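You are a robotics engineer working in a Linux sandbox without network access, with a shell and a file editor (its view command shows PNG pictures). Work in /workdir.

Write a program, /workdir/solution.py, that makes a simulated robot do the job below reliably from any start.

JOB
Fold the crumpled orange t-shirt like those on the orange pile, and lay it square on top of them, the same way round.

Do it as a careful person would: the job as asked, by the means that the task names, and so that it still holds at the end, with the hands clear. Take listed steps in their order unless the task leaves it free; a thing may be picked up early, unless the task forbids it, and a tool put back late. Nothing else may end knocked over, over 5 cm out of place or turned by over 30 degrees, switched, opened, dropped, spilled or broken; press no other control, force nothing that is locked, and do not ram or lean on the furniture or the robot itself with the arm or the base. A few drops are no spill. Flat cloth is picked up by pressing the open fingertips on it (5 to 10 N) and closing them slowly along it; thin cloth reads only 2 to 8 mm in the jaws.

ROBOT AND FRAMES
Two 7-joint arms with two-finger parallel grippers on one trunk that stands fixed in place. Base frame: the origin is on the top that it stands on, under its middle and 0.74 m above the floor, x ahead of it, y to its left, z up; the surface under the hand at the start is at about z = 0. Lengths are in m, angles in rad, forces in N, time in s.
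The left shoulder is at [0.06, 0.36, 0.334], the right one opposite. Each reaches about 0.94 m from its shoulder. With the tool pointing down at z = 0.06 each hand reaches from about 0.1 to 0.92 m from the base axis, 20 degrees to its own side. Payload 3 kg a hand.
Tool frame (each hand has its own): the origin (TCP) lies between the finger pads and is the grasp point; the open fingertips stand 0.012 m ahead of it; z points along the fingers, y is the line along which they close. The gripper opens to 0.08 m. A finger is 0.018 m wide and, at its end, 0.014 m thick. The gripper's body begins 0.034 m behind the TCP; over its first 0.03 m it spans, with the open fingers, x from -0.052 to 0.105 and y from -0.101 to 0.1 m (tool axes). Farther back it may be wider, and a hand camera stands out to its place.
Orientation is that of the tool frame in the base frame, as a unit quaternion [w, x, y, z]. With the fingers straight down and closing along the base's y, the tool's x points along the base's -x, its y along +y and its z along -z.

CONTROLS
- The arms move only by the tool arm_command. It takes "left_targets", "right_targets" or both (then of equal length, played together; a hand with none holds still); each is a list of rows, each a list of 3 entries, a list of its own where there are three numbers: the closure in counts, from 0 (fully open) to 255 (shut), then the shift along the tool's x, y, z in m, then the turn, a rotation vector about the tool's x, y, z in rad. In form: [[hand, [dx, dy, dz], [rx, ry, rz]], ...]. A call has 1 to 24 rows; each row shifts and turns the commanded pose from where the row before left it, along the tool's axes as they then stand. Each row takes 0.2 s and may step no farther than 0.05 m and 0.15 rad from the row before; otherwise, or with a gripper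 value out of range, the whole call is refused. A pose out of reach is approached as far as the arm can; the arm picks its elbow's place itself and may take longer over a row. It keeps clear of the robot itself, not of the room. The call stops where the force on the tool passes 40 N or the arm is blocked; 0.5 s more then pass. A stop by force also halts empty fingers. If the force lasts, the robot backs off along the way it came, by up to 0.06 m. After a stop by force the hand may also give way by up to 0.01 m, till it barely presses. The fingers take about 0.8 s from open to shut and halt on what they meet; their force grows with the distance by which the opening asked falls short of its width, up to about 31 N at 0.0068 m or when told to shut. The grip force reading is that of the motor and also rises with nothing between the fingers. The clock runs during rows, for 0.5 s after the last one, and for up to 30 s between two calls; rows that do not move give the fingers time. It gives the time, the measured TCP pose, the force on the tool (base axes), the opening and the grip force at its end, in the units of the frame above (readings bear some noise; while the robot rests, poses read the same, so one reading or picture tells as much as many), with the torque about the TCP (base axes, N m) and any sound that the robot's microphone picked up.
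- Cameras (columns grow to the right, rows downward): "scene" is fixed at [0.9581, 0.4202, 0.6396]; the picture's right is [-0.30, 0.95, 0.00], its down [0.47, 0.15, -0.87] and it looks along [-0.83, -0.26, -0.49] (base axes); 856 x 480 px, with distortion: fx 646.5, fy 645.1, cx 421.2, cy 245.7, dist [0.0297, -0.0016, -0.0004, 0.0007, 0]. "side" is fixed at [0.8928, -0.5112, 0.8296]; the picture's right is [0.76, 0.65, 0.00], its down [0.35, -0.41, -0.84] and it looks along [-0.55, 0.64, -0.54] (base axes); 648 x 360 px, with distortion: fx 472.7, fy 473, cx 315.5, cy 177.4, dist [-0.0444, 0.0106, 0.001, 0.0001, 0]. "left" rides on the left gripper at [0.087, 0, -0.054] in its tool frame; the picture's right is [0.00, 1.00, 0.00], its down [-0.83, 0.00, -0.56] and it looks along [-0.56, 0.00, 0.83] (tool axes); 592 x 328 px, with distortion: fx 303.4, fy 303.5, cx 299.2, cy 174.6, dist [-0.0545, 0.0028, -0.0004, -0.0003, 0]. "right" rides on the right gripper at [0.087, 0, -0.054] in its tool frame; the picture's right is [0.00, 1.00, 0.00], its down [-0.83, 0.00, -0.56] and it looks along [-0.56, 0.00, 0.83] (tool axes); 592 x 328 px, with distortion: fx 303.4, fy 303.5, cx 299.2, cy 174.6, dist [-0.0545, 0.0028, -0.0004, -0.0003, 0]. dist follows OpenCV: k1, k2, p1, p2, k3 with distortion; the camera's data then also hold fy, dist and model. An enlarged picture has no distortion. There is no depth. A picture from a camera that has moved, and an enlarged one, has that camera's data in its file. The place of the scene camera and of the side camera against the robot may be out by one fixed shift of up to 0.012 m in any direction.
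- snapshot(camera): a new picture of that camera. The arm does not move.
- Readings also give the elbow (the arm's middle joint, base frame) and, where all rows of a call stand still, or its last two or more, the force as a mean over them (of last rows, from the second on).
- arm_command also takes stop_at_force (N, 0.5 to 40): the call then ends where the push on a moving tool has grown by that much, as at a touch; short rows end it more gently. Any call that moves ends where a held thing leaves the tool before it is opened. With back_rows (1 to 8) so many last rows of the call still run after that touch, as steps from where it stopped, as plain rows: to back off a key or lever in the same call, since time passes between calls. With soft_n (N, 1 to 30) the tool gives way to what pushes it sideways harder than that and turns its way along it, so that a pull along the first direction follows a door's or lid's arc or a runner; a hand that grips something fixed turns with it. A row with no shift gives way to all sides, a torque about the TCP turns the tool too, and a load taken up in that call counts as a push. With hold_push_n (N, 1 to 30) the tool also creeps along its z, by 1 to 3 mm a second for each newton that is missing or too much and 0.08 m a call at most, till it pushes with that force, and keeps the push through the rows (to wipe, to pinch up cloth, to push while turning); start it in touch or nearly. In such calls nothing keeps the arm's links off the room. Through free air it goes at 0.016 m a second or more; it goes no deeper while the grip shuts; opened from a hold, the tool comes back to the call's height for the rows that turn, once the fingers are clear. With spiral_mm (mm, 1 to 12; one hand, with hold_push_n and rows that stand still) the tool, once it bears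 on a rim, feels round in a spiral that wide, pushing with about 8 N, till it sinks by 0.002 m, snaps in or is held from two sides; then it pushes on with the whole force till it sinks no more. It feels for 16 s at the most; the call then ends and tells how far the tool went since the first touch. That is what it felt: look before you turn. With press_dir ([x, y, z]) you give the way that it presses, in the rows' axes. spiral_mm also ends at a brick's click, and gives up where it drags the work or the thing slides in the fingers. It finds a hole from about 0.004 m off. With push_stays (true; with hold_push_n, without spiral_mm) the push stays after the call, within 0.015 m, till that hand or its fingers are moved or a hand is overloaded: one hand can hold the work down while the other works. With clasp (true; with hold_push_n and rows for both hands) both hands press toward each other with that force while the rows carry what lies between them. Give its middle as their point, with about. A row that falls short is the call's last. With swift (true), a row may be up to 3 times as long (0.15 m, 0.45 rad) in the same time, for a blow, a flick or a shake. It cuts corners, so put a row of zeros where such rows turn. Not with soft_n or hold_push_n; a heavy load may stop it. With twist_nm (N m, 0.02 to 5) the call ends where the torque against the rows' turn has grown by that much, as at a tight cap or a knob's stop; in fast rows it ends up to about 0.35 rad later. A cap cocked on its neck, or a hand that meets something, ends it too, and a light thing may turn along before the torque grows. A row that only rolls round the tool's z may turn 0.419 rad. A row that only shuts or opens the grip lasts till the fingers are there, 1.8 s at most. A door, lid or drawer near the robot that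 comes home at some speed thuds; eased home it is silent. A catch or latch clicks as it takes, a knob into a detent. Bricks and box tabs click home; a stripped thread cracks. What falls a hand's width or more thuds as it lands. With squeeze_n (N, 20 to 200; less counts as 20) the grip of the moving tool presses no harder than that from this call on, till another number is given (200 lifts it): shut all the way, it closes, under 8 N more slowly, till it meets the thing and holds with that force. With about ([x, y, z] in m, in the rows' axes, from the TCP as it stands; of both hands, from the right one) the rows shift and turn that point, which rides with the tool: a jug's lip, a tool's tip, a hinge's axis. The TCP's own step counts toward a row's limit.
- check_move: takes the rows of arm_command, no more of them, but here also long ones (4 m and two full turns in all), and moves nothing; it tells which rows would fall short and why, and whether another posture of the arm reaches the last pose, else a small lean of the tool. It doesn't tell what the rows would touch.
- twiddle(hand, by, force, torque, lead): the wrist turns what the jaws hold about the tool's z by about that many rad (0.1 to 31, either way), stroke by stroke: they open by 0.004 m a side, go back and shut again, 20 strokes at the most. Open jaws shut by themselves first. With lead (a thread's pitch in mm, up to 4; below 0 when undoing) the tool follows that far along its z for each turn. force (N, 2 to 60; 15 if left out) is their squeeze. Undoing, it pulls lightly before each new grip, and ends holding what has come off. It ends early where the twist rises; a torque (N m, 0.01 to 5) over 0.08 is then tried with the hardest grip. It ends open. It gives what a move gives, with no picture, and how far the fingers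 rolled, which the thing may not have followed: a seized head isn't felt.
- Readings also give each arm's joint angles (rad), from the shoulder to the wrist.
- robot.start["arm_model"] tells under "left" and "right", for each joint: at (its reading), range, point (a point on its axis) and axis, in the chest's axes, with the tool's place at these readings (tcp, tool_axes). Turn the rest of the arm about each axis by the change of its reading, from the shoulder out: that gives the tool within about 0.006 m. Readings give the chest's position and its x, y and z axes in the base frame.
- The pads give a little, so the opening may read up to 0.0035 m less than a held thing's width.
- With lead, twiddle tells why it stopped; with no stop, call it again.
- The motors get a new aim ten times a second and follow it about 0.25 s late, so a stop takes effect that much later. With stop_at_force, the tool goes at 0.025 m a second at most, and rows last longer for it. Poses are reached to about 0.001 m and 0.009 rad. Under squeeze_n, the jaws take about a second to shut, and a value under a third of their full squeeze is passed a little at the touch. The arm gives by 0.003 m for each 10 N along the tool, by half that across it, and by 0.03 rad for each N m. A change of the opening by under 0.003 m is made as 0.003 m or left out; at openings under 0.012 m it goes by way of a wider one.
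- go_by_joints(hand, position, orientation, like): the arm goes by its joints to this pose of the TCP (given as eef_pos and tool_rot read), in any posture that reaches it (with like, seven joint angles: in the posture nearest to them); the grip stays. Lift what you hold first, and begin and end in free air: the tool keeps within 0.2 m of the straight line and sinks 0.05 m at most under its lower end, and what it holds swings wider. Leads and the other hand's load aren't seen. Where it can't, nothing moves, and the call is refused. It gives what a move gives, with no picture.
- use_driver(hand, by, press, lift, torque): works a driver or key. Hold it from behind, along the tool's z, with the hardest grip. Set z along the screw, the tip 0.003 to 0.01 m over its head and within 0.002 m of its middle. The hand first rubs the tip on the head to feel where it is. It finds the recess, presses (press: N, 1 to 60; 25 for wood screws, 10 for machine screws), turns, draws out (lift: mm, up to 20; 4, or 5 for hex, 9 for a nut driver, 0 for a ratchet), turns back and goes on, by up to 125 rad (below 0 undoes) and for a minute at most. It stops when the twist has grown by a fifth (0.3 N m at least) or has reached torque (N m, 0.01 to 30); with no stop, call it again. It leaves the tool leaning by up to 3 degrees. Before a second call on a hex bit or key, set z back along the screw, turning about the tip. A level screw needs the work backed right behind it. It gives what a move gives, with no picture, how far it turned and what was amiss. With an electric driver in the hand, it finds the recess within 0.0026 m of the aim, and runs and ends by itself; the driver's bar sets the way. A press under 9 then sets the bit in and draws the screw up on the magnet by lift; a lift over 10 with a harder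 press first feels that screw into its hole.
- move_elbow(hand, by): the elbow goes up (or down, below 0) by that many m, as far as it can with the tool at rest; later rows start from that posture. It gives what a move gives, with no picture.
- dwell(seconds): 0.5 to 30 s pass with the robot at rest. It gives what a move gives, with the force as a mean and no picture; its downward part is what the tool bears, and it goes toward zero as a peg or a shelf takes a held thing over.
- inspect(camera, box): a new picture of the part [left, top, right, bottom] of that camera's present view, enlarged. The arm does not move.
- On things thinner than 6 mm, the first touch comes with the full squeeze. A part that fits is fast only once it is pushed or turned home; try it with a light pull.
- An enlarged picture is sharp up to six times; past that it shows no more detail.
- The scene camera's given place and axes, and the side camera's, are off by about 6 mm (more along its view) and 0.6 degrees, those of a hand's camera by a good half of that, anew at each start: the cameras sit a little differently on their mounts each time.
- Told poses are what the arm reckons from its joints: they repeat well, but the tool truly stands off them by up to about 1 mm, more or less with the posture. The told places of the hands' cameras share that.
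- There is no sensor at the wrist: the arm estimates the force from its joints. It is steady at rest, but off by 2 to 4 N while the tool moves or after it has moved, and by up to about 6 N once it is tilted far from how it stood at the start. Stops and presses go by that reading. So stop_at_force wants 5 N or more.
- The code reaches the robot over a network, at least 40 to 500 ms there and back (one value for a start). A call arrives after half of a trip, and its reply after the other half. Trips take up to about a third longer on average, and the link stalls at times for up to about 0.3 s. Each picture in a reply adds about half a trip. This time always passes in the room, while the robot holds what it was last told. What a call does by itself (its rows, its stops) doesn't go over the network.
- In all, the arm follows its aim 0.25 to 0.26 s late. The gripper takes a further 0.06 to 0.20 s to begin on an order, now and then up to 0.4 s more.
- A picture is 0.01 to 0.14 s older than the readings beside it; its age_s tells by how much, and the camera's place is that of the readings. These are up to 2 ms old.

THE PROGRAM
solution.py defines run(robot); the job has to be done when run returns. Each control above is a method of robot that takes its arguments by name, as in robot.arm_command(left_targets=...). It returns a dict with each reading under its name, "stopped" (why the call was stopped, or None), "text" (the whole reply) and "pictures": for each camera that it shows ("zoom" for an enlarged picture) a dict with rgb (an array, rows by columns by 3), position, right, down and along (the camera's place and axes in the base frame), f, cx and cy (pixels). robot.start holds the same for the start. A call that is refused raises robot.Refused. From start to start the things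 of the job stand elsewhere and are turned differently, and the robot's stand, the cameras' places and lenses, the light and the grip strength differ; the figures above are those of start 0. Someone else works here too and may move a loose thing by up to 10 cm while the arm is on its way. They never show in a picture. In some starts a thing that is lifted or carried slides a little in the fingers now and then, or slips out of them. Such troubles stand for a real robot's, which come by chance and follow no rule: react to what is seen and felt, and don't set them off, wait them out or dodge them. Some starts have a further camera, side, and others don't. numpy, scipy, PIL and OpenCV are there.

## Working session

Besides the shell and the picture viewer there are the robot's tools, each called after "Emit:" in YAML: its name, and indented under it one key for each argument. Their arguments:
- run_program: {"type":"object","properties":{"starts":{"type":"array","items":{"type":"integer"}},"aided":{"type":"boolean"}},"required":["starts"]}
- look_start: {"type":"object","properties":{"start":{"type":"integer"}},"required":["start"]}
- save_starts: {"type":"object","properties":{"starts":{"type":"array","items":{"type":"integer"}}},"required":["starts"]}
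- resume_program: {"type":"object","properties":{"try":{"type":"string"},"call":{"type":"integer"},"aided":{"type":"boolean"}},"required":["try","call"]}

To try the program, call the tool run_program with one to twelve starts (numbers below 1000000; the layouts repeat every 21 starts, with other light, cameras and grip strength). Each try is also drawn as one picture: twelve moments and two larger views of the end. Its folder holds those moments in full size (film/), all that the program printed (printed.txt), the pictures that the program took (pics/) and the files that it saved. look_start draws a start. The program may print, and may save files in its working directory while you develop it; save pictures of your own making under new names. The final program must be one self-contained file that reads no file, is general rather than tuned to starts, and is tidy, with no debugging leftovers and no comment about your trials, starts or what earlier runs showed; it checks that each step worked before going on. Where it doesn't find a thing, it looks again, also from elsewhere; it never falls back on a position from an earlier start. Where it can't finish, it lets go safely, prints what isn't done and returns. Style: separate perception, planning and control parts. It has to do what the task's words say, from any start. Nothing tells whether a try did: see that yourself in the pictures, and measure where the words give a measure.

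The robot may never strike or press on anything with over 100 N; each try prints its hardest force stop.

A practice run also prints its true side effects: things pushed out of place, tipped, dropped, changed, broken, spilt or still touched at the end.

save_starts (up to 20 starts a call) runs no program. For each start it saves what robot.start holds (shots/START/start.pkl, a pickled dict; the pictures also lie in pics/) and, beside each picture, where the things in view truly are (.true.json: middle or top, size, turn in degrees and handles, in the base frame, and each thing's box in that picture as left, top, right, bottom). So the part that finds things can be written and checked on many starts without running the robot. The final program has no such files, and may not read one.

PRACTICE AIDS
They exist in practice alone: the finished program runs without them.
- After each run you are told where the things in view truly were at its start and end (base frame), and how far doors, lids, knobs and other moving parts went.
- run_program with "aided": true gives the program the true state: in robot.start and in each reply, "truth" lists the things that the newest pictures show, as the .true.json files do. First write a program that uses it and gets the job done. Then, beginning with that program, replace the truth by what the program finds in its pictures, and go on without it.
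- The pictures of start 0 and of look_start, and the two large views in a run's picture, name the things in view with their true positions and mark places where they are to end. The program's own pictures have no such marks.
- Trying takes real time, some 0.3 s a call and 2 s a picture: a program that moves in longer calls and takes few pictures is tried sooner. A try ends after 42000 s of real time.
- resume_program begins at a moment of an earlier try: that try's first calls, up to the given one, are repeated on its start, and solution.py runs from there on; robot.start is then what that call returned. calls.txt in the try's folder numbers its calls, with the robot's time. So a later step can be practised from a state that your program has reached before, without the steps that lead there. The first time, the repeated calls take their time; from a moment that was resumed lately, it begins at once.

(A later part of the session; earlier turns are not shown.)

```bash
cd /workdir; wc -l src/*.py; cat src/e_job.py
```

```text
   80 src/a_head.py
  333 src/b_percept.py
  590 src/c_plan.py
  119 src/d_control.py
  273 src/e_job.py
 1395 total


# ======================================================================== the job

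FOLD_LINES = (0.106, 0.090)     # from the shirt's middle to a side's fold, at the hem and at the shoulder
STRIP = np.array([LENGTH - 0.025, 0.195])
FOLD_BELOW_COLLAR = 0.236
TRAIL_SAG = 0.16                # trailing cloth is so much longer than it reaches along the table
OVERHANG, PRINT_OFF = 0.022, 0.025


class Job:
    MOST_MOVES = 60
    MOST_LAYS = 5               # without hanging the shirt up anew
    LAST_RESTART, LAST_MOVE = 900, 1300     # by the robot's clock

    def __init__(self, robot):
        self.hands = Hands(robot)
        self.planner = self.pile = self.pile_print = self.table = None
        self.lays = self.times_face_up = self.times_untangled = 0

    # ---- looking

    def look(self, goals, cameras=SIDES):
        if any(abs(self.hands.aim[side] - goals[side].wanted).max() > 0.01 for side in SIDES):
            route = Planner.to_look(self.hands.aim, goals)
            self.hands.follow(route.legs if self.hands.fit(route, self.pile) else route.stage('leave'))
        for side in SIDES:
            self.hands.settle(side, goals[side].wanted)
        return View(self.hands.pictures(cameras))

    def note_pile(self, pile, pile_print):
        self.pile, self.pile_print = pile, pile_print
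        self.planner = Planner(pile, self.table)

    def survey(self):
        """Finds the pile and the shirt beside it, looking from other places too if need be.

        Gives the shirt's region and the points of its print, or None if there is only the pile.
        """
        for shift in (0.0, 0.12, -0.12):
            view = self.look(Planner.look_keys(shift))
            pile = find_pile(view)
            self.table = self.table or view.table()
            found = (pile or self.pile) and find_shirt(view, pile[0] if pile else self.pile)
            if pile and (found or not self.pile):
                self.note_pile(*pile)
            if found:
                return found
        if not self.pile:
            raise Mishap('the pile is not to be seen')
        return None

    def face_up_shirt(self):
        """The shirt's region and the middle of its print."""
        found = self.survey()
        if not found or len(found[1]) * CELL ** 2 < 0.5 * PRINT_AREA:
            raise Mishap('the print no longer shows')
        return found[0], found[1].mean(0)

    # ---- moving

    def first_fit(self, routes):
        for route in routes:
            if self.hands.fit(route, self.pile):
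                return route
        raise Mishap('the arms cannot follow the route')

    def best_fit(self, routes):
        fitted = [route for route in routes if self.hands.fit(route, self.pile)]
        if not fitted:
            raise Mishap('the arms cannot follow the route')
        return min(fitted, key=lambda route: route.cost)

    def take(self, route, sides, force=7):
        """Reaches for the cloth, pinches it and lifts it."""
        self.hands.follow(route.stage('reach'))
        self.hands.pinch(sides, force)
        self.hands.follow(route.stage('lift'))
        self.hands.require_hold(sides)

    def carry(self, route, sides=SIDES, force=7):
        """Follows a route from the pinch to its end."""
        self.take(route, sides, force)
        if route.stage('stretch'):
            route.narrow(self.hands.stretch(route.stage('stretch')))
        self.hands.follow(route.stage('lay'))
        self.hands.require_hold(route.stage('lay')[-1].keys)
        self.hands.follow(route.stage('leave', 'return'))

    def recover(self):
        """Puts down what the hands hold."""
        holding = [side for side in SIDES if self.hands.holds(side)]
        if holding and max(self.hands.places[side][2] for side in holding) > 0.09:
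            for share in (1.0, 0.5, 0.0):
                route = self.planner.put_down(self.hands.aim, holding, share)
                if self.hands.fit(route, self.pile):
                    return self.hands.follow(route.legs)

    # ---- spreading the shirt

    def outer_spots(self, region):
        """Spots at the tips of a heap, the best first; a new one leads after each hang that led nowhere."""
        tips = []
        for tip, _ in sorted(map(region.tip, direction(np.arange(12) * np.pi / 6)), key=lambda found: -found[1]):
            if self.table.distance(tip) < -0.02 and all(np.linalg.norm(tip - other) > 0.06 for other in tips):
                tips.append(tip)
        first = self.times_untangled % max(len(tips), 1)
        return [Spot.at_corner(tip, region.inward(tip)) for tip in tips[first:] + tips[:first]]

    def fetch(self, spots):
        self.carry(self.first_fit(map(self.planner.fetch, spots)), ['left'])

    def fetch_from_pile(self):
        self.times_untangled += 1
        along = (-0.05, 0.0, 0.05)[self.times_untangled % 3]
        self.fetch(Spot(self.pile.point(along, 0), way, PILE_HEIGHT + 0.025) for way in (AHEAD, LEFTWARD))

    def trail(self, route):
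        """Hangs the shirt up and trails it. Gives a spot at the trailing end and its distance from the hand."""
        self.take(route, ['right'])
        self.hands.follow(route.stage('lay'))
        self.hands.require_hold(['right'])
        found = find_shirt(View(self.hands.pictures(['left'])), self.pile)
        if not found:
            raise Mishap('the trailing cloth is not to be seen')
        end = found[0].tip(LEFTWARD)[0]
        length = np.linalg.norm(self.hands.places['right'][:2] - end) + TRAIL_SAG
        return Spot.at_corner(end, found[0].inward(end), opening=0.04), length

    def untangle(self, region):
        """Whatever it hangs from, the lowest point of a shirt is a corner. Twice over, that gives
        two corners far apart, by which it is laid down with a single crease.
        """
        spots = self.outer_spots(region)
        self.times_untangled += 1
        self.lays = 0
        route = next((route for route in map(self.planner.trail, spots) if self.hands.fit(route, self.pile)), None)
        if not route:
            return self.fetch(spots)
        for enough in (0.52, 0.46, 0.45, 0.43, 0.0):
            spot, length = self.trail(route)
            if length > enough:
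                break
            self.hands.follow(route.stage('leave'))
            route = self.first_fit([self.planner.trail(spot)])
        course = self.planner.course_ahead(BY_DIAGONAL)
        self.carry(self.first_fit([self.planner.spread({'left': spot}, self.hands.places, BY_DIAGONAL, course)]), ['left'])
        self.times_untangled = 0

    def lay_again(self, shirt):
        """Lays the shirt down by the best pair of its corners that can be taken. Tells whether there was one."""
        if self.lays >= self.MOST_LAYS or not shirt.open and shirt.misfit > 0.011:
            return False
        for corners, hold, handed in corner_pairs(shirt):
            spots = {side: Spot.at_corner(corner.point, corner.inward) for side, corner in corners.items()}
            for course in self.planner.courses(hold, handed):
                route = self.planner.spread(spots, self.hands.places, hold, course)
                if self.hands.fit(route, self.pile):
                    self.lays += 1
                    self.carry(route)
                    return True
        return False

    # ---- folding it

    def ready_to_fold(self, shirt):
        """Whether it lies flat, face up and turned like the pile. Each time, a little more is put up with."""
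        if not (shirt.open and shirt.left == 1 and abs(wrapped(heading(-shirt.up) - self.pile.angle)) < 0.6):
            return False
        self.times_face_up += 1
        return shirt.unevenness() < min(0.025 + 0.005 * self.times_face_up, 0.04)

    def tuck(self, region, collar, up, outward):
        """Tucks one side under."""
        hem, shoulder = collar - 0.37 * up + FOLD_LINES[0] * outward, collar - 0.12 * up + FOLD_LINES[1] * outward
        to_hem = min(region.reach(hem, -up, 0.01) - 0.014, self.table.reach(hem, -up, 0.03) - 0.02)
        spots = [Spot(hem - up * to_hem, up), Spot(shoulder + up * (region.reach(shoulder, up, 0.01) - 0.02), up)]
        self.carry(self.best_fit(self.planner.tuck(dict(zip(order, spots)), outward) for order in (SIDES, SIDES[::-1])))

    def tuck_sides(self, shirt, middle):
        """Tucks both sides under, a second time if need be; middle is that of the print. Gives the strip's region and its box."""
        region, across = shirt.region, turned(shirt.up, np.pi / 2)
        collar, hem = find_collar(region, shirt.up, middle), shirt.point(0, 0.1)
        hem = hem + across * (region.reach(hem, across, 0.03) - region.reach(hem, -across, 0.03)) / 2
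        up = unit(collar - hem)
        for outward in turned(up, np.array([np.pi / 2, -np.pi / 2])):
            for _ in range(2):
                self.tuck(region, collar, up, outward)
                region, middle = self.face_up_shirt()
                collar = find_collar(region, up, middle)
                if ((region.outline - collar) @ outward).max() < max(FOLD_LINES) + 0.035:
                    break
        strip = Box.around(region.points, square_heading(region.points, heading(up)), trim=0.03)
        if (abs(strip.size - STRIP) > [0.045, 0.025]).any() or strip.distance(region.outline).max() > 0.025:
            raise Mishap(f'with its sides tucked under, the shirt measures {strip.size[0]:.3f} by {strip.size[1]:.3f} m')
        return region, strip, collar

    def place(self, region, strip, collar):
        """Folds the strip in half on its way onto the pile. The wide, firm pinch takes the tucked sides too."""
        pile = find_pile(self.look(self.planner.pile_keys(), ['left']))
        if pile:
            self.note_pile(*pile)
        up = direction(strip.angle)
        middle = strip.centre + up * ((collar - strip.centre) @ up - FOLD_BELOW_COLLAR)
        shoulder = self.hands.model.shoulders[1]
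        far = self.planner.least_askew(shoulder, Planner.GRIP_OUT) > 0
        spots = {}
        for side in SIDES:
            inward, stretched = turned(up, SIGN[side] * np.pi / 2), far and side == 'right'
            out = min(Planner.GRIP_OUT + 0.012 * stretched, region.reach(middle, -inward, 0.03) - 0.014)
            spots[side] = Spot(middle - out * inward, inward, 0.003, OPEN, (0.4 if stretched else 0.2) * inward)
        askew = self.planner.least_askew(shoulder, 1.03 * np.linalg.norm(spots['right'].point - middle))
        self.carry(self.first_fit(self.planner.onto_pile(spots, middle, late, askew + more) for late, more in
                                  ((0, 0), (0.01, 0), (0, 0.03), (0.02, 0), (0.01, 0.06), (0.035, 0), (0.03, 0.12))), force=10)

    def check_pile(self):
        """What is amiss with the shirt on the pile, or None."""
        overhang, print_off = misplacement(self.look(self.planner.pile_keys(), ['left']), self.pile, self.pile_print)
        if overhang > OVERHANG or print_off > PRINT_OFF:
            return f'on the pile it sticks out by {overhang:.3f} m and its print is off by {print_off:.3f} m'
        return None

    # ---- the whole

    def advance(self):
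        """Makes the next move that the shirt's state calls for. Tells whether it was laid on the pile."""
        found = self.survey()
        if not found:
            self.fetch_from_pile()
            return False
        region, teal = found
        shirt = Shirt(region, teal) if region.area > 0.45 * SHIRT.area else None
        if shirt and self.ready_to_fold(shirt):
            self.lays = self.MOST_LAYS
            self.place(*self.tuck_sides(shirt, teal.mean(0)))
            return True
        if not (shirt and self.lay_again(shirt)):
            self.untangle(region)
        return False

    def let_go(self):
        try:
            self.recover()
            self.look(Planner.look_keys())
        except Mishap as mishap:
            print('The hands did not get back to rest:', mishap)

    def run(self):
        problem = 'it does not come to lie flat'
        for _ in range(self.MOST_MOVES):
            try:
                self.recover()
                if self.advance():
                    problem = self.check_pile()
                    if not problem:
                        print('The shirt lies folded on its pile.')
                        return
                    if self.hands.state['clock'] > self.LAST_RESTART:
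                        break
                    print('Starting over:', problem)
                    self.fetch_from_pile()
            except Mishap as mishap:
                problem = mishap
                print('Trying again:', mishap)
            if self.hands.state['clock'] > self.LAST_MOVE:
                break
        self.let_go()
        print('Not done: the shirt does not lie neatly folded on its pile;', problem)


def run(robot):
    Job(robot).run()
```

```bash
cd /workdir; cat src/a_head.py; cat src/d_control.py
```

```text
"""Fold a crumpled t-shirt like those on its pile and lay it on top of them.

The shirt is hung up until two far corners are in the hands, then laid down again and again
by a pair of its corners until it lies flat and face up. Both its sides are tucked under. The
strip is lifted by its middle, so that it hangs double, and laid on the pile with the collar on top.

Parts: perception (pictures to outlines), planning (outlines to routes of the hands),
control (routes to robot calls) and the job, which looks after every step.
"""
import functools
from dataclasses import dataclass, field

import cv2
import numpy as np
from scipy import ndimage
from scipy.spatial.transform import Rotation

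SIDES = ('left', 'right')
SIGN = {'left': 1.0, 'right': -1.0}
AHEAD = np.array([1.0, 0.0])
LEFTWARD = np.array([0.0, 1.0])

# Half of the shirt's pattern: across from its middle and up from its hem, in m.
PATTERN = {'hem': (0.175, 0.0), 'armpit': (0.175, 0.275), 'cuff': (0.214, 0.263),
           'sleeve': (0.268, 0.353), 'shoulder': (0.160, 0.428), 'neck': (0.056, 0.475),
           'neckline': (0.025, 0.456)}
# What shows of it even where its sleeves and the edge of its hem are turned in.
TRUNK_PATTERN = [(0.16, 0.025), (0.16, 0.33), (0.12, 0.43), PATTERN['neck'], PATTERN['neckline']]
NECK_WIDTH, LENGTH = 2 * PATTERN['neck'][0], PATTERN['neck'][1]
PRINT_CENTRE = np.array([0.0, 0.297])
PRINT_RADIUS = 0.043
PRINT_AREA = 0.0037


def unit(vector):
    return vector / max(np.linalg.norm(vector), 1e-9)


def heading(vector):
    return np.arctan2(vector[1], vector[0])


def direction(angle):
    return np.stack([np.cos(angle), np.sin(angle)], -1)


def turned(points, angle):
    """Points of the plane, turned about the origin."""
    cos, sin = np.cos(angle), np.sin(angle)
    x, y = points[..., 0], points[..., 1]
    return np.stack([cos * x - sin * y, sin * x + cos * y], -1)


def wrapped(angle):
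    return (angle + np.pi) % (2 * np.pi) - np.pi


def minimise(residuals, starts, probe, rounds):
    """Damped least squares from many starts at once. Gives the results and their costs.

    residuals maps (..., n) to (..., m); probe holds a small step for each of the n unknowns.
    """
    best, count = np.array(starts, float), len(probe)
    offsets = np.vstack([np.zeros(count), np.diag(probe)])
    for _ in range(rounds):
        values = residuals(best[:, None] + offsets)
        slope = values[:, 1:] - values[:, :1]
        curvature, gradient = slope @ slope.swapaxes(1, 2), slope @ values[:, 0, :, None]
        ridge = curvature.trace(axis1=1, axis2=2)[:, None, None] / count * np.eye(count)
        steps = [-share * np.linalg.solve(curvature + damping * ridge + 1e-12 * np.eye(count),
                                          gradient)[..., 0] * probe
                 for damping, share in ((1e-5, 1.0), (1e-5, 0.4), (0.01, 1.0), (0.3, 1.0))]
        trials = best[:, None] + np.stack([np.zeros_like(best)] + steps, 1)
        costs = (residuals(trials) ** 2).sum(-1)
        best = trials[np.arange(len(best)), costs.argmin(1)]
        if (costs.min(1) > 0.98 * costs[:, 0]).all():
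            break
    return best, costs.min(1)


# ======================================================================== control

class Mishap(Exception):
    """A move didn't work out; the job has to look again."""


class Hands:
    """Sends routes to the robot and checks what comes of them."""
    ROW_TIME = 0.2
    MOST_ROWS = 24
    SHUT = 0.012

    def __init__(self, robot):
        self.robot, self.state = robot, robot.start
        self.model = ArmModel(robot.start)
        self.aim = {side: self._measured(side) for side in SIDES}
        self.opening = {side: min(self.state[side + '_width'], OPEN) for side in SIDES}

    def _measured(self, side):
        w, x, y, z = self.state[side + '_tool_rot']
        axes = Rotation.from_quat([x, y, z, w]).as_matrix()
        return self.model.pose_of(side, np.array(self.state[side + '_eef_pos']), axes, self.state[side + '_joint angles'])

    @property
    def places(self):
        return {side: self.aim[side][:3].copy() for side in SIDES}

    def fit(self, route, pile):
        joints = np.array([self.state[side + '_joint angles'] for side in SIDES])
        return RouteFitter(self.model, route, [self.aim[side] for side in SIDES], joints, pile).fit()

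    def _send(self, rows, **options):
        """Plays rows, each {side: (pose, opening)}. Tells whether the hands came to their end."""
        targets, largest = {}, 0.0
        for side in rows[0]:
            poses = np.array([self.aim[side]] + [row[side][0] for row in rows])
            axes = attitude(poses[:, 3], poses[:, 4:])
            shifts = np.einsum('rji,rj->ri', axes[:-1], np.diff(poses[:, :3], axis=0))
            turns = Rotation.from_matrix(axes[:-1].swapaxes(1, 2) @ axes[1:]).as_rotvec()
            largest = max(largest, np.linalg.norm(shifts, axis=1).max() / 0.05, np.linalg.norm(turns, axis=1).max() / 0.15)
            targets[side + '_targets'] = [[round(255 * (1 - row[side][1] / OPEN)), shift.round(6).tolist(), turn.round(6).tolist()]
                                          for row, shift, turn in zip(rows, shifts, turns)]
        if largest > 0.99:
            options['swift'] = True
        self.state = self.robot.arm_command(**targets, **options)
        arrived = not self.state['stopped']
        for side, (pose, opening) in rows[-1].items():
            self.aim[side], self.opening[side] = pose, opening
            off = self._measured(side) - pose
            arrived &= np.linalg.norm(off[:3]) < 0.02 and abs(wrapped(off[3])) + np.linalg.norm(off[4:]) < 0.15
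        if not arrived or 'hold_push_n' in options:
            self.aim.update({side: self._measured(side) for side in rows[0]})
        return arrived

    def _rows(self, legs):
        now = {side: (self.aim[side], self.opening[side]) for side in SIDES if any(side in leg.keys for leg in legs)}
        rows = []
        for leg in legs:
            steps = {side: pose - now[side][0] for side, pose in leg.poses.items()}
            haste = 1.6 if leg.ease else 1.0
            count = max(int(np.ceil(max(np.linalg.norm(step[:3]) / min(leg.speed * self.ROW_TIME, 0.14 / haste),
                                        (abs(step[3]) + np.linalg.norm(step[4:])) * haste / 0.4, 1e-3)))
                        for step in steps.values())
            shares = np.arange(1, count + 1) / count
            for share in (1 - np.cos(np.pi * shares)) / 2 if leg.ease else shares:
                rows.append({side: (pose + share * steps[side], opening if leg.opening is None else leg.opening)
                             if side in steps else (pose, opening) for side, (pose, opening) in now.items()})
            now = rows[-1]
        return rows

    def follow(self, legs):
        rows = self._rows(legs)
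        for first in range(0, len(rows), self.MOST_ROWS):
            if not self._send(rows[first:first + self.MOST_ROWS]):
                raise Mishap(self.state['stopped'] or 'a hand fell short')

    def settle(self, side, pose):
        """Takes an empty hand to a pose in free air, in a plain posture: elbows drift round in time."""
        joints = self.state[side + '_joint angles']
        if abs(joints[2]) < 0.3 and abs(self.aim[side] - pose).max() < 0.01:
            return
        x, y, z, w = Rotation.from_matrix(attitude(pose[3], pose[4:])).as_quat().tolist()
        try:
            self.state = self.robot.go_by_joints(hand=side, position=pose[:3].tolist(), orientation=[w, x, y, z],
                                                 like=self.model.plain_posture(side, pose[:3], joints))
        except self.robot.Refused:
            return
        self.aim[side] = self._measured(side)

    def holds(self, side):
        return self.opening[side] == 0 and self.state[side + '_width'] > 0.0006

    def require_hold(self, sides):
        for side in sides:
            if not self.holds(side):
                raise Mishap(f'the {side} hand holds no cloth')

    def pinch(self, sides, force):
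        """Presses the open fingertips on the cloth and shuts them along it. Where they jam, it goes on from there."""
        for _ in range(3):
            widths = {side: min(self.state[side + '_width'], self.opening[side] or OPEN) for side in sides}
            if max(widths.values()) < self.SHUT:
                break
            rest = {side: (self.aim[side], width if width > self.SHUT else 0.0) for side, width in widths.items()}
            self._send([rest] * 4 + [{side: (self.aim[side], 0.0) for side in sides}], hold_push_n=force)
            if not self.state['stopped']:
                break
        self.require_hold(sides)

    def stretch(self, legs):
        """Moves the hands apart till the cloth between them is taut. Gives by how much it is short."""
        rows = self._rows(legs)[:self.MOST_ROWS]
        whole = self._send(rows, stop_at_force=5)
        self.require_hold(SIDES)
        left_over = sum(np.linalg.norm((rows[-1][side][0] - self.aim[side])[:2]) for side in SIDES)
        return 0.0 if whole else left_over + 0.015

    def pictures(self, sides):
        return [self.robot.snapshot(camera=side)['pictures'][side] for side in sides]
```

```bash
cd /workdir; sed -n 1,300p src/c_plan.py
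```

```text
# ======================================================================== planning

DOWN = np.diag([-1.0, 1.0, -1.0])
OPEN = 0.08
FIXED, PRESSING, LOOSE = (0, 0, 0), (0.35, 0.2, 0.03), (1.0, 0.6, 0.6)
HOLDING, CARRYING = (0.3, 0.3, 0.3), (0.3, 0.5, 0.6)


def attitude(yaw, lean):
    """Tool axes for fingers that point down, turned by yaw and then tipped toward lean (x, y in rad)."""
    zero = np.zeros_like(yaw)
    tip = Rotation.from_rotvec(np.stack([lean[..., 1], -lean[..., 0], zero], -1).reshape(-1, 3))
    turn = Rotation.from_rotvec(np.stack([zero, zero, yaw], -1).reshape(-1, 3))
    return (tip * turn).as_matrix().reshape(np.shape(yaw) + (3, 3)) @ DOWN


def at(point, height):
    return np.array([point[0], point[1], height])


class Key:
    """A wanted pose on a hand's route: x, y, z, yaw and lean.

    Yaw, pitch and roll may give by about their slack where the arms need it, x and y by their play.
    The yaw of a key with a grasp counts from the yaw of that grasp, so that the cloth isn't wrung.
    """

    def __init__(self, position, yaw=0.0, lean=(0.0, 0.0), slack=LOOSE, grasp=None, play=0.0):
        self.wanted = np.array([*position, yaw, *lean], float)
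        self.slack = np.array([play, play, 0, *slack], float)
        self.parent, self.inherited = grasp, np.array([0, 0, 0, 1, 0, 0])

    @property
    def position(self):
        return self.wanted[:3]

    def moved_to(self, position, yaw=0.0, lean=(0.0, 0.0), slack=FIXED, play=0.0):
        """A key at another place, whose whole attitude counts from this one's."""
        key = Key(position, yaw, lean, slack, self, play)
        key.inherited = np.array([0, 0, 0, 1, 1, 1])
        return key

    def above(self, height, slack=FIXED):
        return self.moved_to(self.position + [0, 0, height], slack=slack)


class Detour(Key):
    """The middle of a stretch through free air, which may lie off the straight way."""

    def __init__(self):
        super().__init__((0, 0, 0))
        self.slack[:3] = 0.08


@dataclass
class Leg:
    """A straight stretch of a route. Hands without a key stay; ease starts and ends it gently."""
    stage: str
    keys: dict
    speed: float = 0.45
    opening: float = None
    ease: bool = False
    poses: dict = None


@dataclass
class Route:
    """Legs, one after the other. Where it is reversible, the jaws may take the cloth either way round."""
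    legs: list = field(default_factory=list)
    reversible: bool = True
    cost: float = 0.0

    def add(self, *arguments, **options):
        self.legs.append(Leg(*arguments, **options))

    def travel(self, stage, keys, opening):
        self.add(stage, {side: Detour() for side in keys}, speed=0.6, opening=opening)
        self.add(stage, keys, speed=0.6)

    def last(self, side):
        return [leg.keys[side] for leg in self.legs if side in leg.keys][-1]

    def stage(self, *names):
        return [leg for leg in self.legs if leg.stage in names]

    def narrow(self, by):
        """Brings the hands closer while they lay the cloth down and let go."""
        for leg in self.stage('lay', 'leave'):
            step = np.pad(unit((leg.poses['left'] - leg.poses['right'])[:2]) * by / 2, (0, 4))
            leg.poses = {side: pose - SIGN[side] * step for side, pose in leg.poses.items()}


class ArmModel:
    """Both arms: follows tool paths by least joint motion and tells where they would run into trouble."""
    HAND_BALLS = np.array([[0, 0, -0.25, 0.05], [0, 0, -0.185, 0.05], [0, 0, -0.12, 0.05],
                           *[[0, y, -0.066, 0.036] for y in (-0.072, -0.024, 0.024, 0.072)],
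                           [0.05, 0, -0.07, 0.022], [0.088, 0, -0.056, 0.022], [-0.036, 0, -0.08, 0.02],
                           [0, -0.03, -0.01, 0.02], [0, 0.03, -0.01, 0.02]])
    HAND_CORNERS = np.array([*[[x, y, -0.034] for x in (-0.025, 0.025) for y in (-0.101, 0, 0.101)],
                             [0.105, 0, -0.04], [-0.052, 0, -0.045]])
    MAST_BALLS = np.array([[-0.12 * z, 0, z] for z in np.arange(0.05, 0.8, 0.07)])
    ARM_RADII = np.array([0.095, 0.075] + [0.065] * 5 + [0.06] * 7)
    GAP = 0.035
    LENGTH = 0.7                            # from the shoulder to the wrist, nearly stretched
    WRIST = np.array([-0.088, 0.21])        # outward and up from the TCP, with the fingers down

    def __init__(self, start):
        def part(name):
            return np.array([start['arm_model'][side][name] for side in SIDES], float)

        chest, axes = np.array(start['chest position']), np.array(start['chest axes'])
        points = chest + np.concatenate([part('point'), part('tcp')[:, None]], 1) @ axes
        self.shoulders, self.links = points[:, 0], np.diff(points, axis=1)
        self.rest, self.axes = part('at'), part('axis') @ axes
        self.tool = (part('tool_axes') @ axes).swapaxes(1, 2)
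        self.cross = np.cross(np.eye(3), self.axes[..., None, :])
        self.low, self.high = part('range')[..., 0] + 0.14, part('range')[..., 1] - 0.12
        self.low[:, 3], self.low[:, 5] = 0.62, -0.1     # an arm stays bent and its wrist unflipped
        self.low[:, 6], self.high[:, 6] = self.low[:, 6] + 0.15, self.high[:, 6] - 0.15

    def easy_yaw(self, side, position):
        """The yaw in the middle of the wrist's range."""
        return heading(position - self.shoulders[SIDES.index(side)]) - SIGN[side] * np.pi / 4

    def lacking_lean(self, side, pose):
        """The lean to add to a pose, away from the shoulder, that brings the wrist within the arm's length."""
        offset = pose[:3] - self.shoulders[SIDES.index(side)]
        outward, tilts = unit(offset[:2]), np.linspace(-0.8, 1.3, 43)
        wrists = [np.linalg.norm(offset[:2]), offset[2]] + turned(self.WRIST, tilts)
        least = tilts[np.maximum(np.linalg.norm(wrists, axis=1), self.LENGTH).argmin()]
        return outward * max(least - pose[4:] @ outward, 0)

    def pose_of(self, side, position, axes, joints):
        """A measured pose as position, yaw and lean; the last joint tells how far the wrist is wound."""
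        lean = unit(axes[:2, 2]) * np.arccos(np.clip(-axes[2, 2], -1, 1))
        yaw = heading((attitude(0.0, lean) @ DOWN).T @ -axes[:, 0])
        wound = self.easy_yaw(side, position) + SIGN[side] * (joints[6] - (self.low + self.high)[0, 6] / 2)
        return np.array([*position, wound + wrapped(yaw - wound), *lean])

    def plain_posture(self, side, position, joints):
        """Joint angles like the given ones, but with the elbow straight above the arm's line."""
        bearing = -SIGN[side] * heading(position - self.shoulders[SIDES.index(side)])
        return [bearing, joints[1], 0.0, joints[3], 0.0, joints[5], bearing]

    def _forward(self, joints):
        """The joints' places and then the TCP, the joints' axes, and the tool's axes."""
        angle = (joints - self.rest)[..., None, None]
        frames = np.eye(3) + np.sin(angle) * self.cross + (1 - np.cos(angle)) * (self.cross @ self.cross)
        for index in range(1, 7):
            frames[..., index, :, :] = frames[..., index - 1, :, :] @ frames[..., index, :, :]
        links = np.einsum('...ij,...j->...i', frames, self.links)
        points = self.shoulders[:, None] + np.cumsum(np.insert(links, 0, 0, axis=-2), -2)
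        return points, np.einsum('...ij,...j->...i', frames, self.axes), frames[..., -1, :, :] @ self.tool

    def _track(self, joints, positions, tools):
        """The joint angles along paths given as (path, time, hand, ...)."""
        joints, history = np.broadcast_to(joints, (len(positions), 2, 7)), []
        for position, tool in zip(positions.swapaxes(0, 1), tools.swapaxes(0, 1)):
            for _ in range(2):
                points, axes, now = self._forward(joints)
                error = np.concatenate([position - points[..., -1, :], np.cross(now, tool, axis=-2).sum(-1) / 2], -1)
                jacobian = np.concatenate([np.cross(axes, points[..., -1:, :] - points[..., :-1, :]), axes], -1)
                square = jacobian.swapaxes(-1, -2) @ jacobian + 6e-4 * np.eye(6)
                joints = joints + (jacobian @ np.linalg.solve(square, error[..., None]))[..., 0].clip(-0.5, 0.5)
            history.append(joints)
        return np.stack(history, 1)

    def _balls(self, points, axes):
        """Centres of the balls that cover each arm from its base to its wrist."""
        shoulder, upper, elbow, wrist = (points[..., index, :] for index in (0, 2, 3, 5))
        balls = [shoulder * [1, 1, 0.15], shoulder * [1, 1, 0.6]]
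        balls += [shoulder + side * 0.055 * axes[..., 1, :] for side in (-1, 1)]
        balls += [shoulder + share * (upper - shoulder) for share in (0.35, 0.7, 1)]
        balls += [elbow + side * 0.05 * axes[..., 3, :] for side in (-1, 1)]
        balls += [elbow + share * (wrist - elbow) for share in (0.25, 0.5, 0.75)]
        balls += [wrist + side * 0.03 * axes[..., 5, :] for side in (-1, 1)]
        return np.stack(balls, -2)

    def troubles(self, joints, poses, pile):
        """For paths (path, time, hand, pose): by how much each kind of margin is missed, 1 being little."""
        def excess(amounts):
            return np.linalg.norm(np.maximum(amounts, 0).reshape(poses.shape[:2] + (-1,)), axis=-1)

        def crowding(first, second, reach):
            squares = ((first ** 2).sum(-1)[..., None] + (second ** 2).sum(-1)[..., None, :]
                       - 2 * first @ second.swapaxes(-1, -2))
            return excess(reach + self.GAP - np.sqrt(np.maximum(squares, 0)))

        positions, tools = poses[..., :3], attitude(poses[..., 3], poses[..., 4:])
        joints = self._track(joints, positions, tools)
        points, axes, _ = self._forward(joints)
        hand, corners = (positions[..., None, :] + local[:, :3] @ tools.swapaxes(-1, -2)
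                         for local in (self.HAND_BALLS, self.HAND_CORNERS))
        arm, hand_radii = self._balls(points, axes), self.HAND_BALLS[:, 3]
        whole, radii = np.concatenate([arm, hand], -2), np.append(self.ARM_RADII, hand_radii)
        kinds = [excess(np.maximum(self.low - joints, joints - self.high)) / 0.03,
                 excess(np.linalg.norm(points[..., -1, :] - positions, axis=-1) - 0.006) / 0.004,
                 crowding(whole[:, :, 0], whole[:, :, 1], radii[:, None] + radii) / 0.005,
                 crowding(hand, arm[..., :7, :], hand_radii[:, None] + self.ARM_RADII[:7] - 0.01) / 0.005,
                 crowding(whole, self.MAST_BALLS, radii[:, None] + 0.04) / 0.005,
                 excess(0.015 - corners[..., 2]) / 0.003]
        if pile is not None:
            above = corners[..., 2] - PILE_HEIGHT
            kinds.append(excess(0.015 - np.maximum(pile.distance(corners[..., :2]), above)) / 0.003)
            # Past the pile the room is unknown: nothing goes there low down or beside the shoulder.
            drift = 0.2 * np.maximum(self.shoulders[0, 0] - whole[..., 0], 0)
            past = whole[..., 1] + radii + drift - max(pile.centre[1] + 0.17, self.shoulders[0, 1] + 0.14)
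            unknown = np.maximum(0.12 - (whole[..., 2] - radii), 0.08 - (whole[..., 0] - radii))
            kinds.append(excess(np.minimum(past, unknown)) / 0.01)
        return np.stack(kinds, -1)


class RouteFitter:
    """Bends a route's keys so that both arms can follow it, clear of everything."""

    def __init__(self, model, route, poses, joints, pile):
        self.model, self.route, self.joints, self.pile = model, route, joints, pile
        self.keys, self.sides = [Key(pose[:3], pose[3], pose[4:], FIXED) for pose in poses], list(SIDES)
        self.index = [[0, 1]]
        for leg in route.legs:
            self.index.append([self._enter(side, leg.keys[side]) if side in leg.keys else before
                               for side, before in zip(SIDES, self.index[-1])])
        self.wanted = np.array([key.wanted for key in self.keys])
        self.slack = np.array([key.slack for key in self.keys])
        self.free = self.slack > 0
        self.starts = np.unique([self._first_guess(dict(zip(SIDES, flips)))
                                 for flips in ((0, 0), (0, 1), (1, 0), (1, 1))], axis=0)
        steps = abs(np.diff(self._corners(self._poses(self.starts)[1]), axis=1))
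        needed = np.maximum(np.linalg.norm(steps[..., :3], axis=-1) / 0.11, steps[..., 3] / 0.55).max((0, 2))
        self.times = np.concatenate([leg + np.arange(1, count + 1) / count
                                     for leg, count in enumerate(np.ceil(needed + 1e-6))])
        # Hands that start inside a margin may take the first legs to leave it.
        inside = model.troubles(joints, np.array(poses)[None, None], pile)[0]
        self.allowance = inside * np.clip(2 - self.times, 0, 1)[:, None]

    def _enter(self, side, key):
        if key not in self.keys:
            if key.parent:
                self._enter(side, key.parent)
            self.keys.append(key)
            self.sides.append(side)
        return self.keys.index(key)

    def _first_guess(self, flips):
        """The jaws can close either way round: the way that is easier for the wrist, or the other.

        Far from its shoulder a hand has to lean.
        """
        bends = np.zeros_like(self.wanted)
        for index, (key, side) in enumerate(zip(self.keys, self.sides)):
            if key.slack[3] and not key.parent and not isinstance(key, Detour):
                off = self.model.easy_yaw(side, key.position) - key.wanted[3]
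                rest = wrapped(2 * off) / 2 if self.route.reversible else wrapped(off)
                flip = flips[side] and self.route.reversible and any(other.parent is key for other in self.keys)
                bends[index, 3] = off - rest + flip * np.pi * np.sign(rest)
            if key.slack[4] and not isinstance(key, Detour):
                bends[index, 4:] = self.model.lacking_lean(side, self._poses(bends[self.free][None])[1][0, index])
        return bends[self.free]

    def _poses(self, unknowns):
        bends = np.zeros((len(unknowns),) + self.wanted.shape)
        bends[:, self.free] = unknowns
        poses = self.wanted + bends
        for index, key in enumerate(self.keys):
            if key.parent:
                poses[:, index] += key.inherited * poses[:, self.keys.index(key.parent)]
        return bends, poses

    def _corners(self, poses):
        """Both hands' poses at the start and at the end of each leg."""
        corners = poses[:, self.index]
        for leg, row in enumerate(self.index):
            for hand, index in enumerate(row):
                if isinstance(self.keys[index], Detour):
                    corners[:, leg, hand] += (corners[:, leg - 1, hand] + corners[:, leg + 1, hand]) / 2
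        return corners

    def _troubles(self, poses):
        corners, leg = self._corners(poses), np.ceil(self.times - 1e-9).astype(int)
        share = (leg - self.times)[:, None, None]
        paths = corners[:, leg] * (1 - share) + corners[:, leg - 1] * share
        return np.maximum(self.model.troubles(self.joints, paths, self.pile) - self.allowance, 0)

    def _residuals(self, unknowns):
        bends, poses = self._poses(unknowns.reshape(-1, unknowns.shape[-1]))
        bends[..., 3] = wrapped(2 * bends[..., 3]) / 2
        bends[..., 4:] = turned(bends[..., 4:], -poses[..., 3])
        values = np.hstack([bends[:, self.free] / self.slack[self.free], self._troubles(poses).reshape(len(poses), -1)])
        return values.reshape(unknowns.shape[:-1] + (-1,))

    def fit(self):
        """Sets the poses of the route's legs. Gives the route, or None if the arms can't follow it."""
        probe = np.tile([0.002] * 3 + [0.01] * 3, (len(self.keys), 1))[self.free]
        starts = self.starts[np.argsort((self._residuals(self.starts) ** 2).sum(-1))]
        results = []
        for start in starts[:3]:
            bends, cost = minimise(self._residuals, start[None], probe, rounds=10)
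            results.append((cost[0], self._poses(bends)[1]))
            if cost[0] < 6:
                break
```

```bash
cd /workdir; sed -n 300,590p src/c_plan.py
```

```text
                break
        self.route.cost, poses = min(results, key=lambda result: result[0])
        for leg, corner in zip(self.route.legs, self._corners(poses)[0, 1:]):
            leg.poses = {side: pose for side, pose in zip(SIDES, corner) if side in leg.keys}
        return self.route if self._troubles(poses).max() < 2.5 else None


@dataclass
class Spot:
    """Where to pinch: the jaws close across the way inward, from that opening, on cloth that high."""
    point: np.ndarray
    inward: np.ndarray
    height: float = 0.0
    opening: float = 0.05
    lean: tuple = (0.0, 0.0)

    @classmethod
    def at_corner(cls, point, inward, opening=0.05):
        return cls(point + (opening / 2 - 0.003) * inward, inward, opening=opening)


@dataclass
class Hold:
    """A way to hang the shirt between the hands, with its measures."""
    span: float             # the hands' distance, with the cloth taut
    depth: float            # how far the cloth hangs below them
    breadth: float          # how far it reaches to either side of their middle


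BY_DIAGONAL = Hold(0.55, 0.30, 0.30)
BY_SLEEVES = Hold(0.47, 0.353, 0.27)
BY_HEM = Hold(0.312, 0.455, 0.25)


@dataclass
class Course:
    """The hands' middle lays the cloth down from start to end; the left hand goes on its left (1) or right (-1)."""
    start: np.ndarray
    end: np.ndarray
    handed: int = 1

    @property
    def way(self):
        return unit(self.end - self.start)


class Planner:
    """Draws up the routes of the job's moves, in a work area beside the pile."""
    HANG_HEIGHT = 0.62
    TRAIL_HEIGHT = 0.27
    TRAIL_LINE = 0.42
    RELEASE_HEIGHT = 0.02
    GRIP_OUT = 0.072                # from the strip's middle to each hand
    FIRST_ON_PILE, LAST_ON_PILE = -0.135, 0.092     # the hands' way, from the pile's middle
    NEAREST, FARTHEST = 0.165, 0.905    # their limits there: ahead of the base, and from the right shoulder

    def __init__(self, pile, table):
        self.pile = pile
        self.left_edge = pile.centre[1] - 0.125
        inside = np.array([self.TRAIL_LINE, self.left_edge - 0.28])
        self.far_edge = inside[0] + table.reach(inside, AHEAD, 0.3)
        self.right_edge = inside[1] - table.reach(inside, -LEFTWARD, 0.12)
        self.middle = np.array([self.TRAIL_LINE, min(0.0, inside[1])])

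    # ---- looking

    @staticmethod
    def look_keys(shift=0.0):
        return {side: Key((0.363, SIGN[side] * 0.2 + shift, 0.64), 0.0, (-0.35, 0.0), FIXED) for side in SIDES}

    def pile_keys(self):
        """The left hand's camera looks straight down on the pile."""
        return {'left': Key(at(self.pile.centre + 0.06 * AHEAD, 0.5), 0.0, (-0.6, 0.0), FIXED),
                'right': self.look_keys()['right']}

    @staticmethod
    def aside_key(side):
        """Out of the other hand's way, looking at the work area."""
        return Key((0.42, SIGN[side] * 0.38, 0.58), 0.0, (-0.3, -SIGN[side] * 0.4), (0.1, 0.1, 0.1), play=0.02)

    @classmethod
    def to_look(cls, poses, goals):
        route = Route()
        low = {side: Key(pose[:3], pose[3], pose[4:], FIXED) for side, pose in poses.items() if pose[2] < 0.15}
        if low:
            cls._let_go(route, low)
        route.travel('return', goals, OPEN)
        return route

    # ---- taking and letting go

    @staticmethod
    def _reach(route, spots):
        """Down to the spots from above. Gives the grasps."""
        grasps = {side: Key(at(spot.point, spot.height + 0.021), heading(spot.inward), spot.lean, PRESSING)
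                  for side, spot in spots.items()}
        route.travel('reach', {side: key.above(0.1, HOLDING) for side, key in grasps.items()},
                     max(spot.opening for spot in spots.values()))
        route.add('reach', {side: key.above(0.03) for side, key in grasps.items()}, speed=0.35)
        route.add('reach', grasps, speed=0.15)
        return grasps

    @staticmethod
    def _let_go(route, ends):
        route.add('leave', ends, opening=0.035)
        route.add('leave', {side: key.above(0.04) for side, key in ends.items()}, speed=0.2)
        route.add('leave', {side: key.above(0.13, LOOSE) for side, key in ends.items()})

    @classmethod
    def _finish(cls, route):
        """The hands let go, rise clear of the cloth and go back to look."""
        cls._let_go(route, route.legs[-1].keys)
        route.travel('return', cls.look_keys(), OPEN)
        return route

    def put_down(self, poses, holding, share):
        """The hands lower what they hold, so far toward the work area's middle; a free hand gets out of the way."""
        route = Route()
        now = {side: Key(pose[:3], pose[3], pose[4:], FIXED) for side, pose in poses.items()}
        for side in set(SIDES) - set(holding):
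            route.add('lay', {side: now[side].above(0.08, LOOSE)})
            route.travel('lay', {side: self.aside_key(side)}, OPEN)
        shift = share * (self.middle - np.mean([poses[side][:2] for side in holding], axis=0))
        for height in (max(poses[side][2] for side in holding), 0.07):
            route.add('lay', {side: Key(at(poses[side][:2] + shift, height), grasp=now[side]) for side in holding},
                      speed=0.25)
        return route

    # ---- spreading

    def fetch(self, spot):
        """The left hand lifts the cloth off the pile and lays it on the work area."""
        route = Route()
        route.add('reach', {'right': self.aside_key('right')}, speed=0.6)
        grasp = self._reach(route, {'left': spot})['left']
        for stage, point, height in (('lift', (spot.point + [0.5, spot.point[1]]) / 2, 0.5),
                                     ('lay', self.middle + 0.2 * LEFTWARD, 0.42), ('lay', self.middle - 0.1 * LEFTWARD, 0.06)):
            route.add(stage, {'left': Key(at(point, height), grasp=grasp)}, speed=0.3)
        return self._finish(route)

    def trail(self, spot):
        """The right hand hangs the cloth up and drags it to the right, so that its lowest point trails."""
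        route = Route()
        route.add('reach', {'left': self.aside_key('left')}, speed=0.6)
        grasp = self._reach(route, {'right': spot})['right']
        start = np.array([self.TRAIL_LINE, min(0.12, self.left_edge - 0.15)])
        end = np.array([self.TRAIL_LINE, max(start[1] - 0.56, self.right_edge + 0.07)])
        turn = wrapped(2 * (np.pi / 2 - heading(spot.inward))) / 2
        route.add('lift', {'right': Key(at((2 * spot.point + start) / 3, 0.33), turn / 2, grasp=grasp)})
        route.add('lift', {'right': Key(at(start, self.HANG_HEIGHT), turn, grasp=grasp)}, speed=0.3, ease=True)
        for stage, point, height in (('lay', (start + end) / 2, self.TRAIL_HEIGHT + 0.04),
                                     ('lay', end, self.TRAIL_HEIGHT), ('leave', end, 0.06)):
            route.add(stage, {'right': Key(at(point, height), turn, grasp=grasp)}, speed=0.35)
        self._let_go(route, {'right': route.last('right')})
        return route

    def course_ahead(self, hold):
        y = min(0.0, self.left_edge - hold.breadth)
        end = min(0.31 + hold.depth, 0.69, self.far_edge - 0.035)
        return Course(np.array([end - hold.depth - 0.045, y]), np.array([end, y]))

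    def course_across(self, hold, sign):
        """To the left (1) or to the right (-1), with the left hand on the course's right."""
        x, left = min(0.42, self.far_edge - hold.breadth), min(0.24, self.left_edge - 0.035)
        return Course(*np.array([[x, left - hold.depth - 0.05], [x, left]])[::sign], handed=-1)

    def courses(self, hold, handed):
        """Where to lay the shirt down. By its hem, it falls face up if the wearer's left goes on the course's left."""
        if hold is BY_HEM and handed < 0:
            return [self.course_across(hold, sign) for sign in (-1, 1)]
        return [self.course_ahead(hold)]

    def spread(self, spots, places, hold, course):
        """Both hands hang the cloth up by two points and lay it down, dragging it straight.

        A hand without a spot holds its point already. The route has the cloth taut from its laying on.
        """
        route = Route()
        grasps = self._reach(route, spots)
        points = {side: spots[side].point if side in spots else places[side][:2] for side in SIDES}
        between, line = (points['left'] + points['right']) / 2, points['left'] - points['right']
        last_line = wrapped(heading(course.way) + (course.handed - 1) * np.pi / 2) + np.pi / 2
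        swing = last_line - (np.pi / 2 + wrapped(heading(line) - np.pi / 2))

        def yaw(side, share):
            """Turned so far toward the yaw at which the pleat in the jaws points at the other hand."""
            if side not in spots:
                return last_line
            return share * (swing + wrapped(2 * (heading(line) - heading(spots[side].inward))) / 2)

        def keys(point, z, pitch=0.0, span=hold.span, share=1.0, toe=0.0, slack=HOLDING, play=0.0):
            half = direction(last_line - (1 - share) * swing) * span / 2
            return {side: Key(at(point + SIGN[side] * half, z), yaw(side, share) - SIGN[side] * course.handed * toe,
                              -course.way * pitch, slack, grasps.get(side), play) for side in SIDES}

        slack_span = min(np.linalg.norm(line), hold.span - 0.04)
        top = np.clip(course.start, [0.32, -0.2], [0.5, 0.1])
        first_height = max([0.55 * hold.depth] + [places[side][2] for side in SIDES if side not in spots])
        route.add('lift', keys(0.6 * between + 0.4 * top, first_height, span=slack_span, share=0.4,
                               slack=LOOSE, play=0.015), speed=0.35)
        route.add('lift', keys(top, hold.depth + 0.07, span=slack_span, slack=LOOSE), speed=0.35)
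        taut = keys(top, hold.depth + 0.07)
        route.add('stretch', {side: route.last(side).moved_to(taut[side].position) for side in SIDES}, speed=0.2)
        route.add('lay', keys(course.start, hold.depth + 0.03, slack=LOOSE), speed=0.2, ease=True)
        route.add('lay', keys(course.end - 0.06 * course.way, 0.07, pitch=0.3), speed=0.3)
        route.add('lay', keys(course.end, self.RELEASE_HEIGHT, pitch=0.25, toe=0.4), speed=0.15)
        return self._finish(route)

    # ---- folding

    def tuck(self, spots, outward):
        """Both hands lift the line of a fold till the side hangs free, and lay it back with the side underneath."""
        route = Route()
        grasps = self._reach(route, spots)
        middle = np.mean([spot.point for spot in spots.values()], axis=0)
        for stage, inward, height, lean, speed in (
                ('lift', 0.09, 0.11, 0.0, 0.25), ('lift', 0.17, 0.215, 0.0, 0.25), ('lay', 0.10, 0.10, 0.15, 0.2),
                ('lay', 0.04, 0.05, 0.3, 0.2), ('lay', -0.01, 0.022, 0.3, 0.15)):
            route.add(stage, {side: grasps[side].moved_to(
                at(spot.point - outward * inward + 0.002 * unit(spot.point - middle), height),
                lean=-outward * lean, slack=HOLDING) for side, spot in spots.items()}, speed=speed)
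        return self._finish(route)

    def lane(self, askew):
        """The pile's top, turned clockwise about its collar end."""
        pivot = self.pile.point(-self.pile.size[0] / 2, 0)
        return Box(pivot + turned(self.pile.centre - pivot, -askew), self.pile.angle - askew, self.pile.size)

    def least_askew(self, right_shoulder, grip_out):
        """How far the way onto the pile has to be turned for the right hand to reach its end."""
        turns = np.arange(0, 0.4, 0.01)
        ends = np.array([self.lane(askew).point(self.LAST_ON_PILE, -grip_out) for askew in turns])
        return turns[np.maximum(np.linalg.norm(ends - right_shoulder[:2], axis=1), self.FARTHEST).argmin()]

    def onto_pile(self, spots, middle, late, askew):
        """Both hands lift the strip by its middle, so that it hangs double, and lay it on the pile from its collar end.

        Where the arms are crowded, the ends touch down so much too late. Where the right arm can't reach,
        the shirt comes down so much askew, and the left hand draws it square.
        """
        route = Route(reversible=False)
        grasps = self._reach(route, spots)
        lane, line = self.lane(askew), spots['left'].point - spots['right'].point
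        turn = wrapped(lane.angle + np.pi / 2 - heading(line))

        def keys(point, z, turn=turn, pitch=0.0):
            return {side: Key(at(point + 1.03 * turned(spot.point - middle, turn), z), turn,
                              turned(np.array(spot.lean), turn) - direction(lane.angle) * pitch, CARRYING, grasps[side])
                    for side, spot in spots.items()}

        start = lane.point(self.FIRST_ON_PILE, 0)
        start = lane.point(self.FIRST_ON_PILE + max(self.NEAREST - start[0], 0) + late, 0)
        before, clear = np.array([max(start[0] + 0.05, 0.32), start[1] - 0.03]), PILE_HEIGHT + 0.285
        route.add('lift', keys(middle, 0.13, turn=0.0), speed=0.15)
        route.add('lift', keys(middle, clear, turn=0.0), speed=0.2)
        route.add('lay', keys(before, clear, pitch=0.2), speed=0.17, ease=True)
        route.add('lay', keys(start, clear - 0.02, pitch=0.6), speed=0.09, ease=True)
        route.add('lay', keys(start, clear - 0.04, pitch=0.6), speed=0.1)
        route.add('lay', keys(lane.point(self.LAST_ON_PILE - 0.06, 0), PILE_HEIGHT + 0.08, pitch=0.35), speed=0.2)
        ends = keys(lane.point(self.LAST_ON_PILE, 0), PILE_HEIGHT + 0.035 + 0.06 * askew, pitch=0.3)
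        route.add('lay', ends, speed=0.12)
        if askew:
            self._let_go(route, {'right': ends['right']})
            ends = {'left': keys(self.pile.point(self.LAST_ON_PILE, 0), PILE_HEIGHT + 0.035, turn + askew, 0.3)['left']}
            route.add('leave', ends, speed=0.08)
        self._let_go(route, ends)
        route.add('return', {'right': Key(at(self.middle + 0.1 * LEFTWARD, 0.4))})
        route.travel('return', self.pile_keys(), OPEN)
        return route


def corner_pairs(shirt):
    """The corners by which to lay the shirt down, best first: those for both hands, the hold, and
    whether the wearer's left (1) or right (-1) is in the left hand.

    Laid by its hem it falls flat. Laid by its sleeves it shows both corners of its hem.
    """
    rated = []
    for name, hold, detour in (('hem', BY_HEM, 0), ('sleeve', BY_SLEEVES, 7)):
        corners = {sign: shirt.corner(name, sign) for sign in (1, -1)}
        doubt = corners[1].doubt + corners[-1].doubt
        for sign in (1, -1):
            line = corners[sign].point - corners[-sign].point
            swing = wrapped(np.pi / 2 - heading(line))
            if doubt < 10 + detour and abs(swing) < 2.1 and np.linalg.norm(line) > 0.15:
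                handed = sign * shirt.left
                rated.append((doubt + detour + swing ** 2 - handed / 2,
                              {'left': corners[sign], 'right': corners[-sign]}, hold, handed))
    return [entry[1:] for entry in sorted(rated, key=lambda entry: entry[0])]
```

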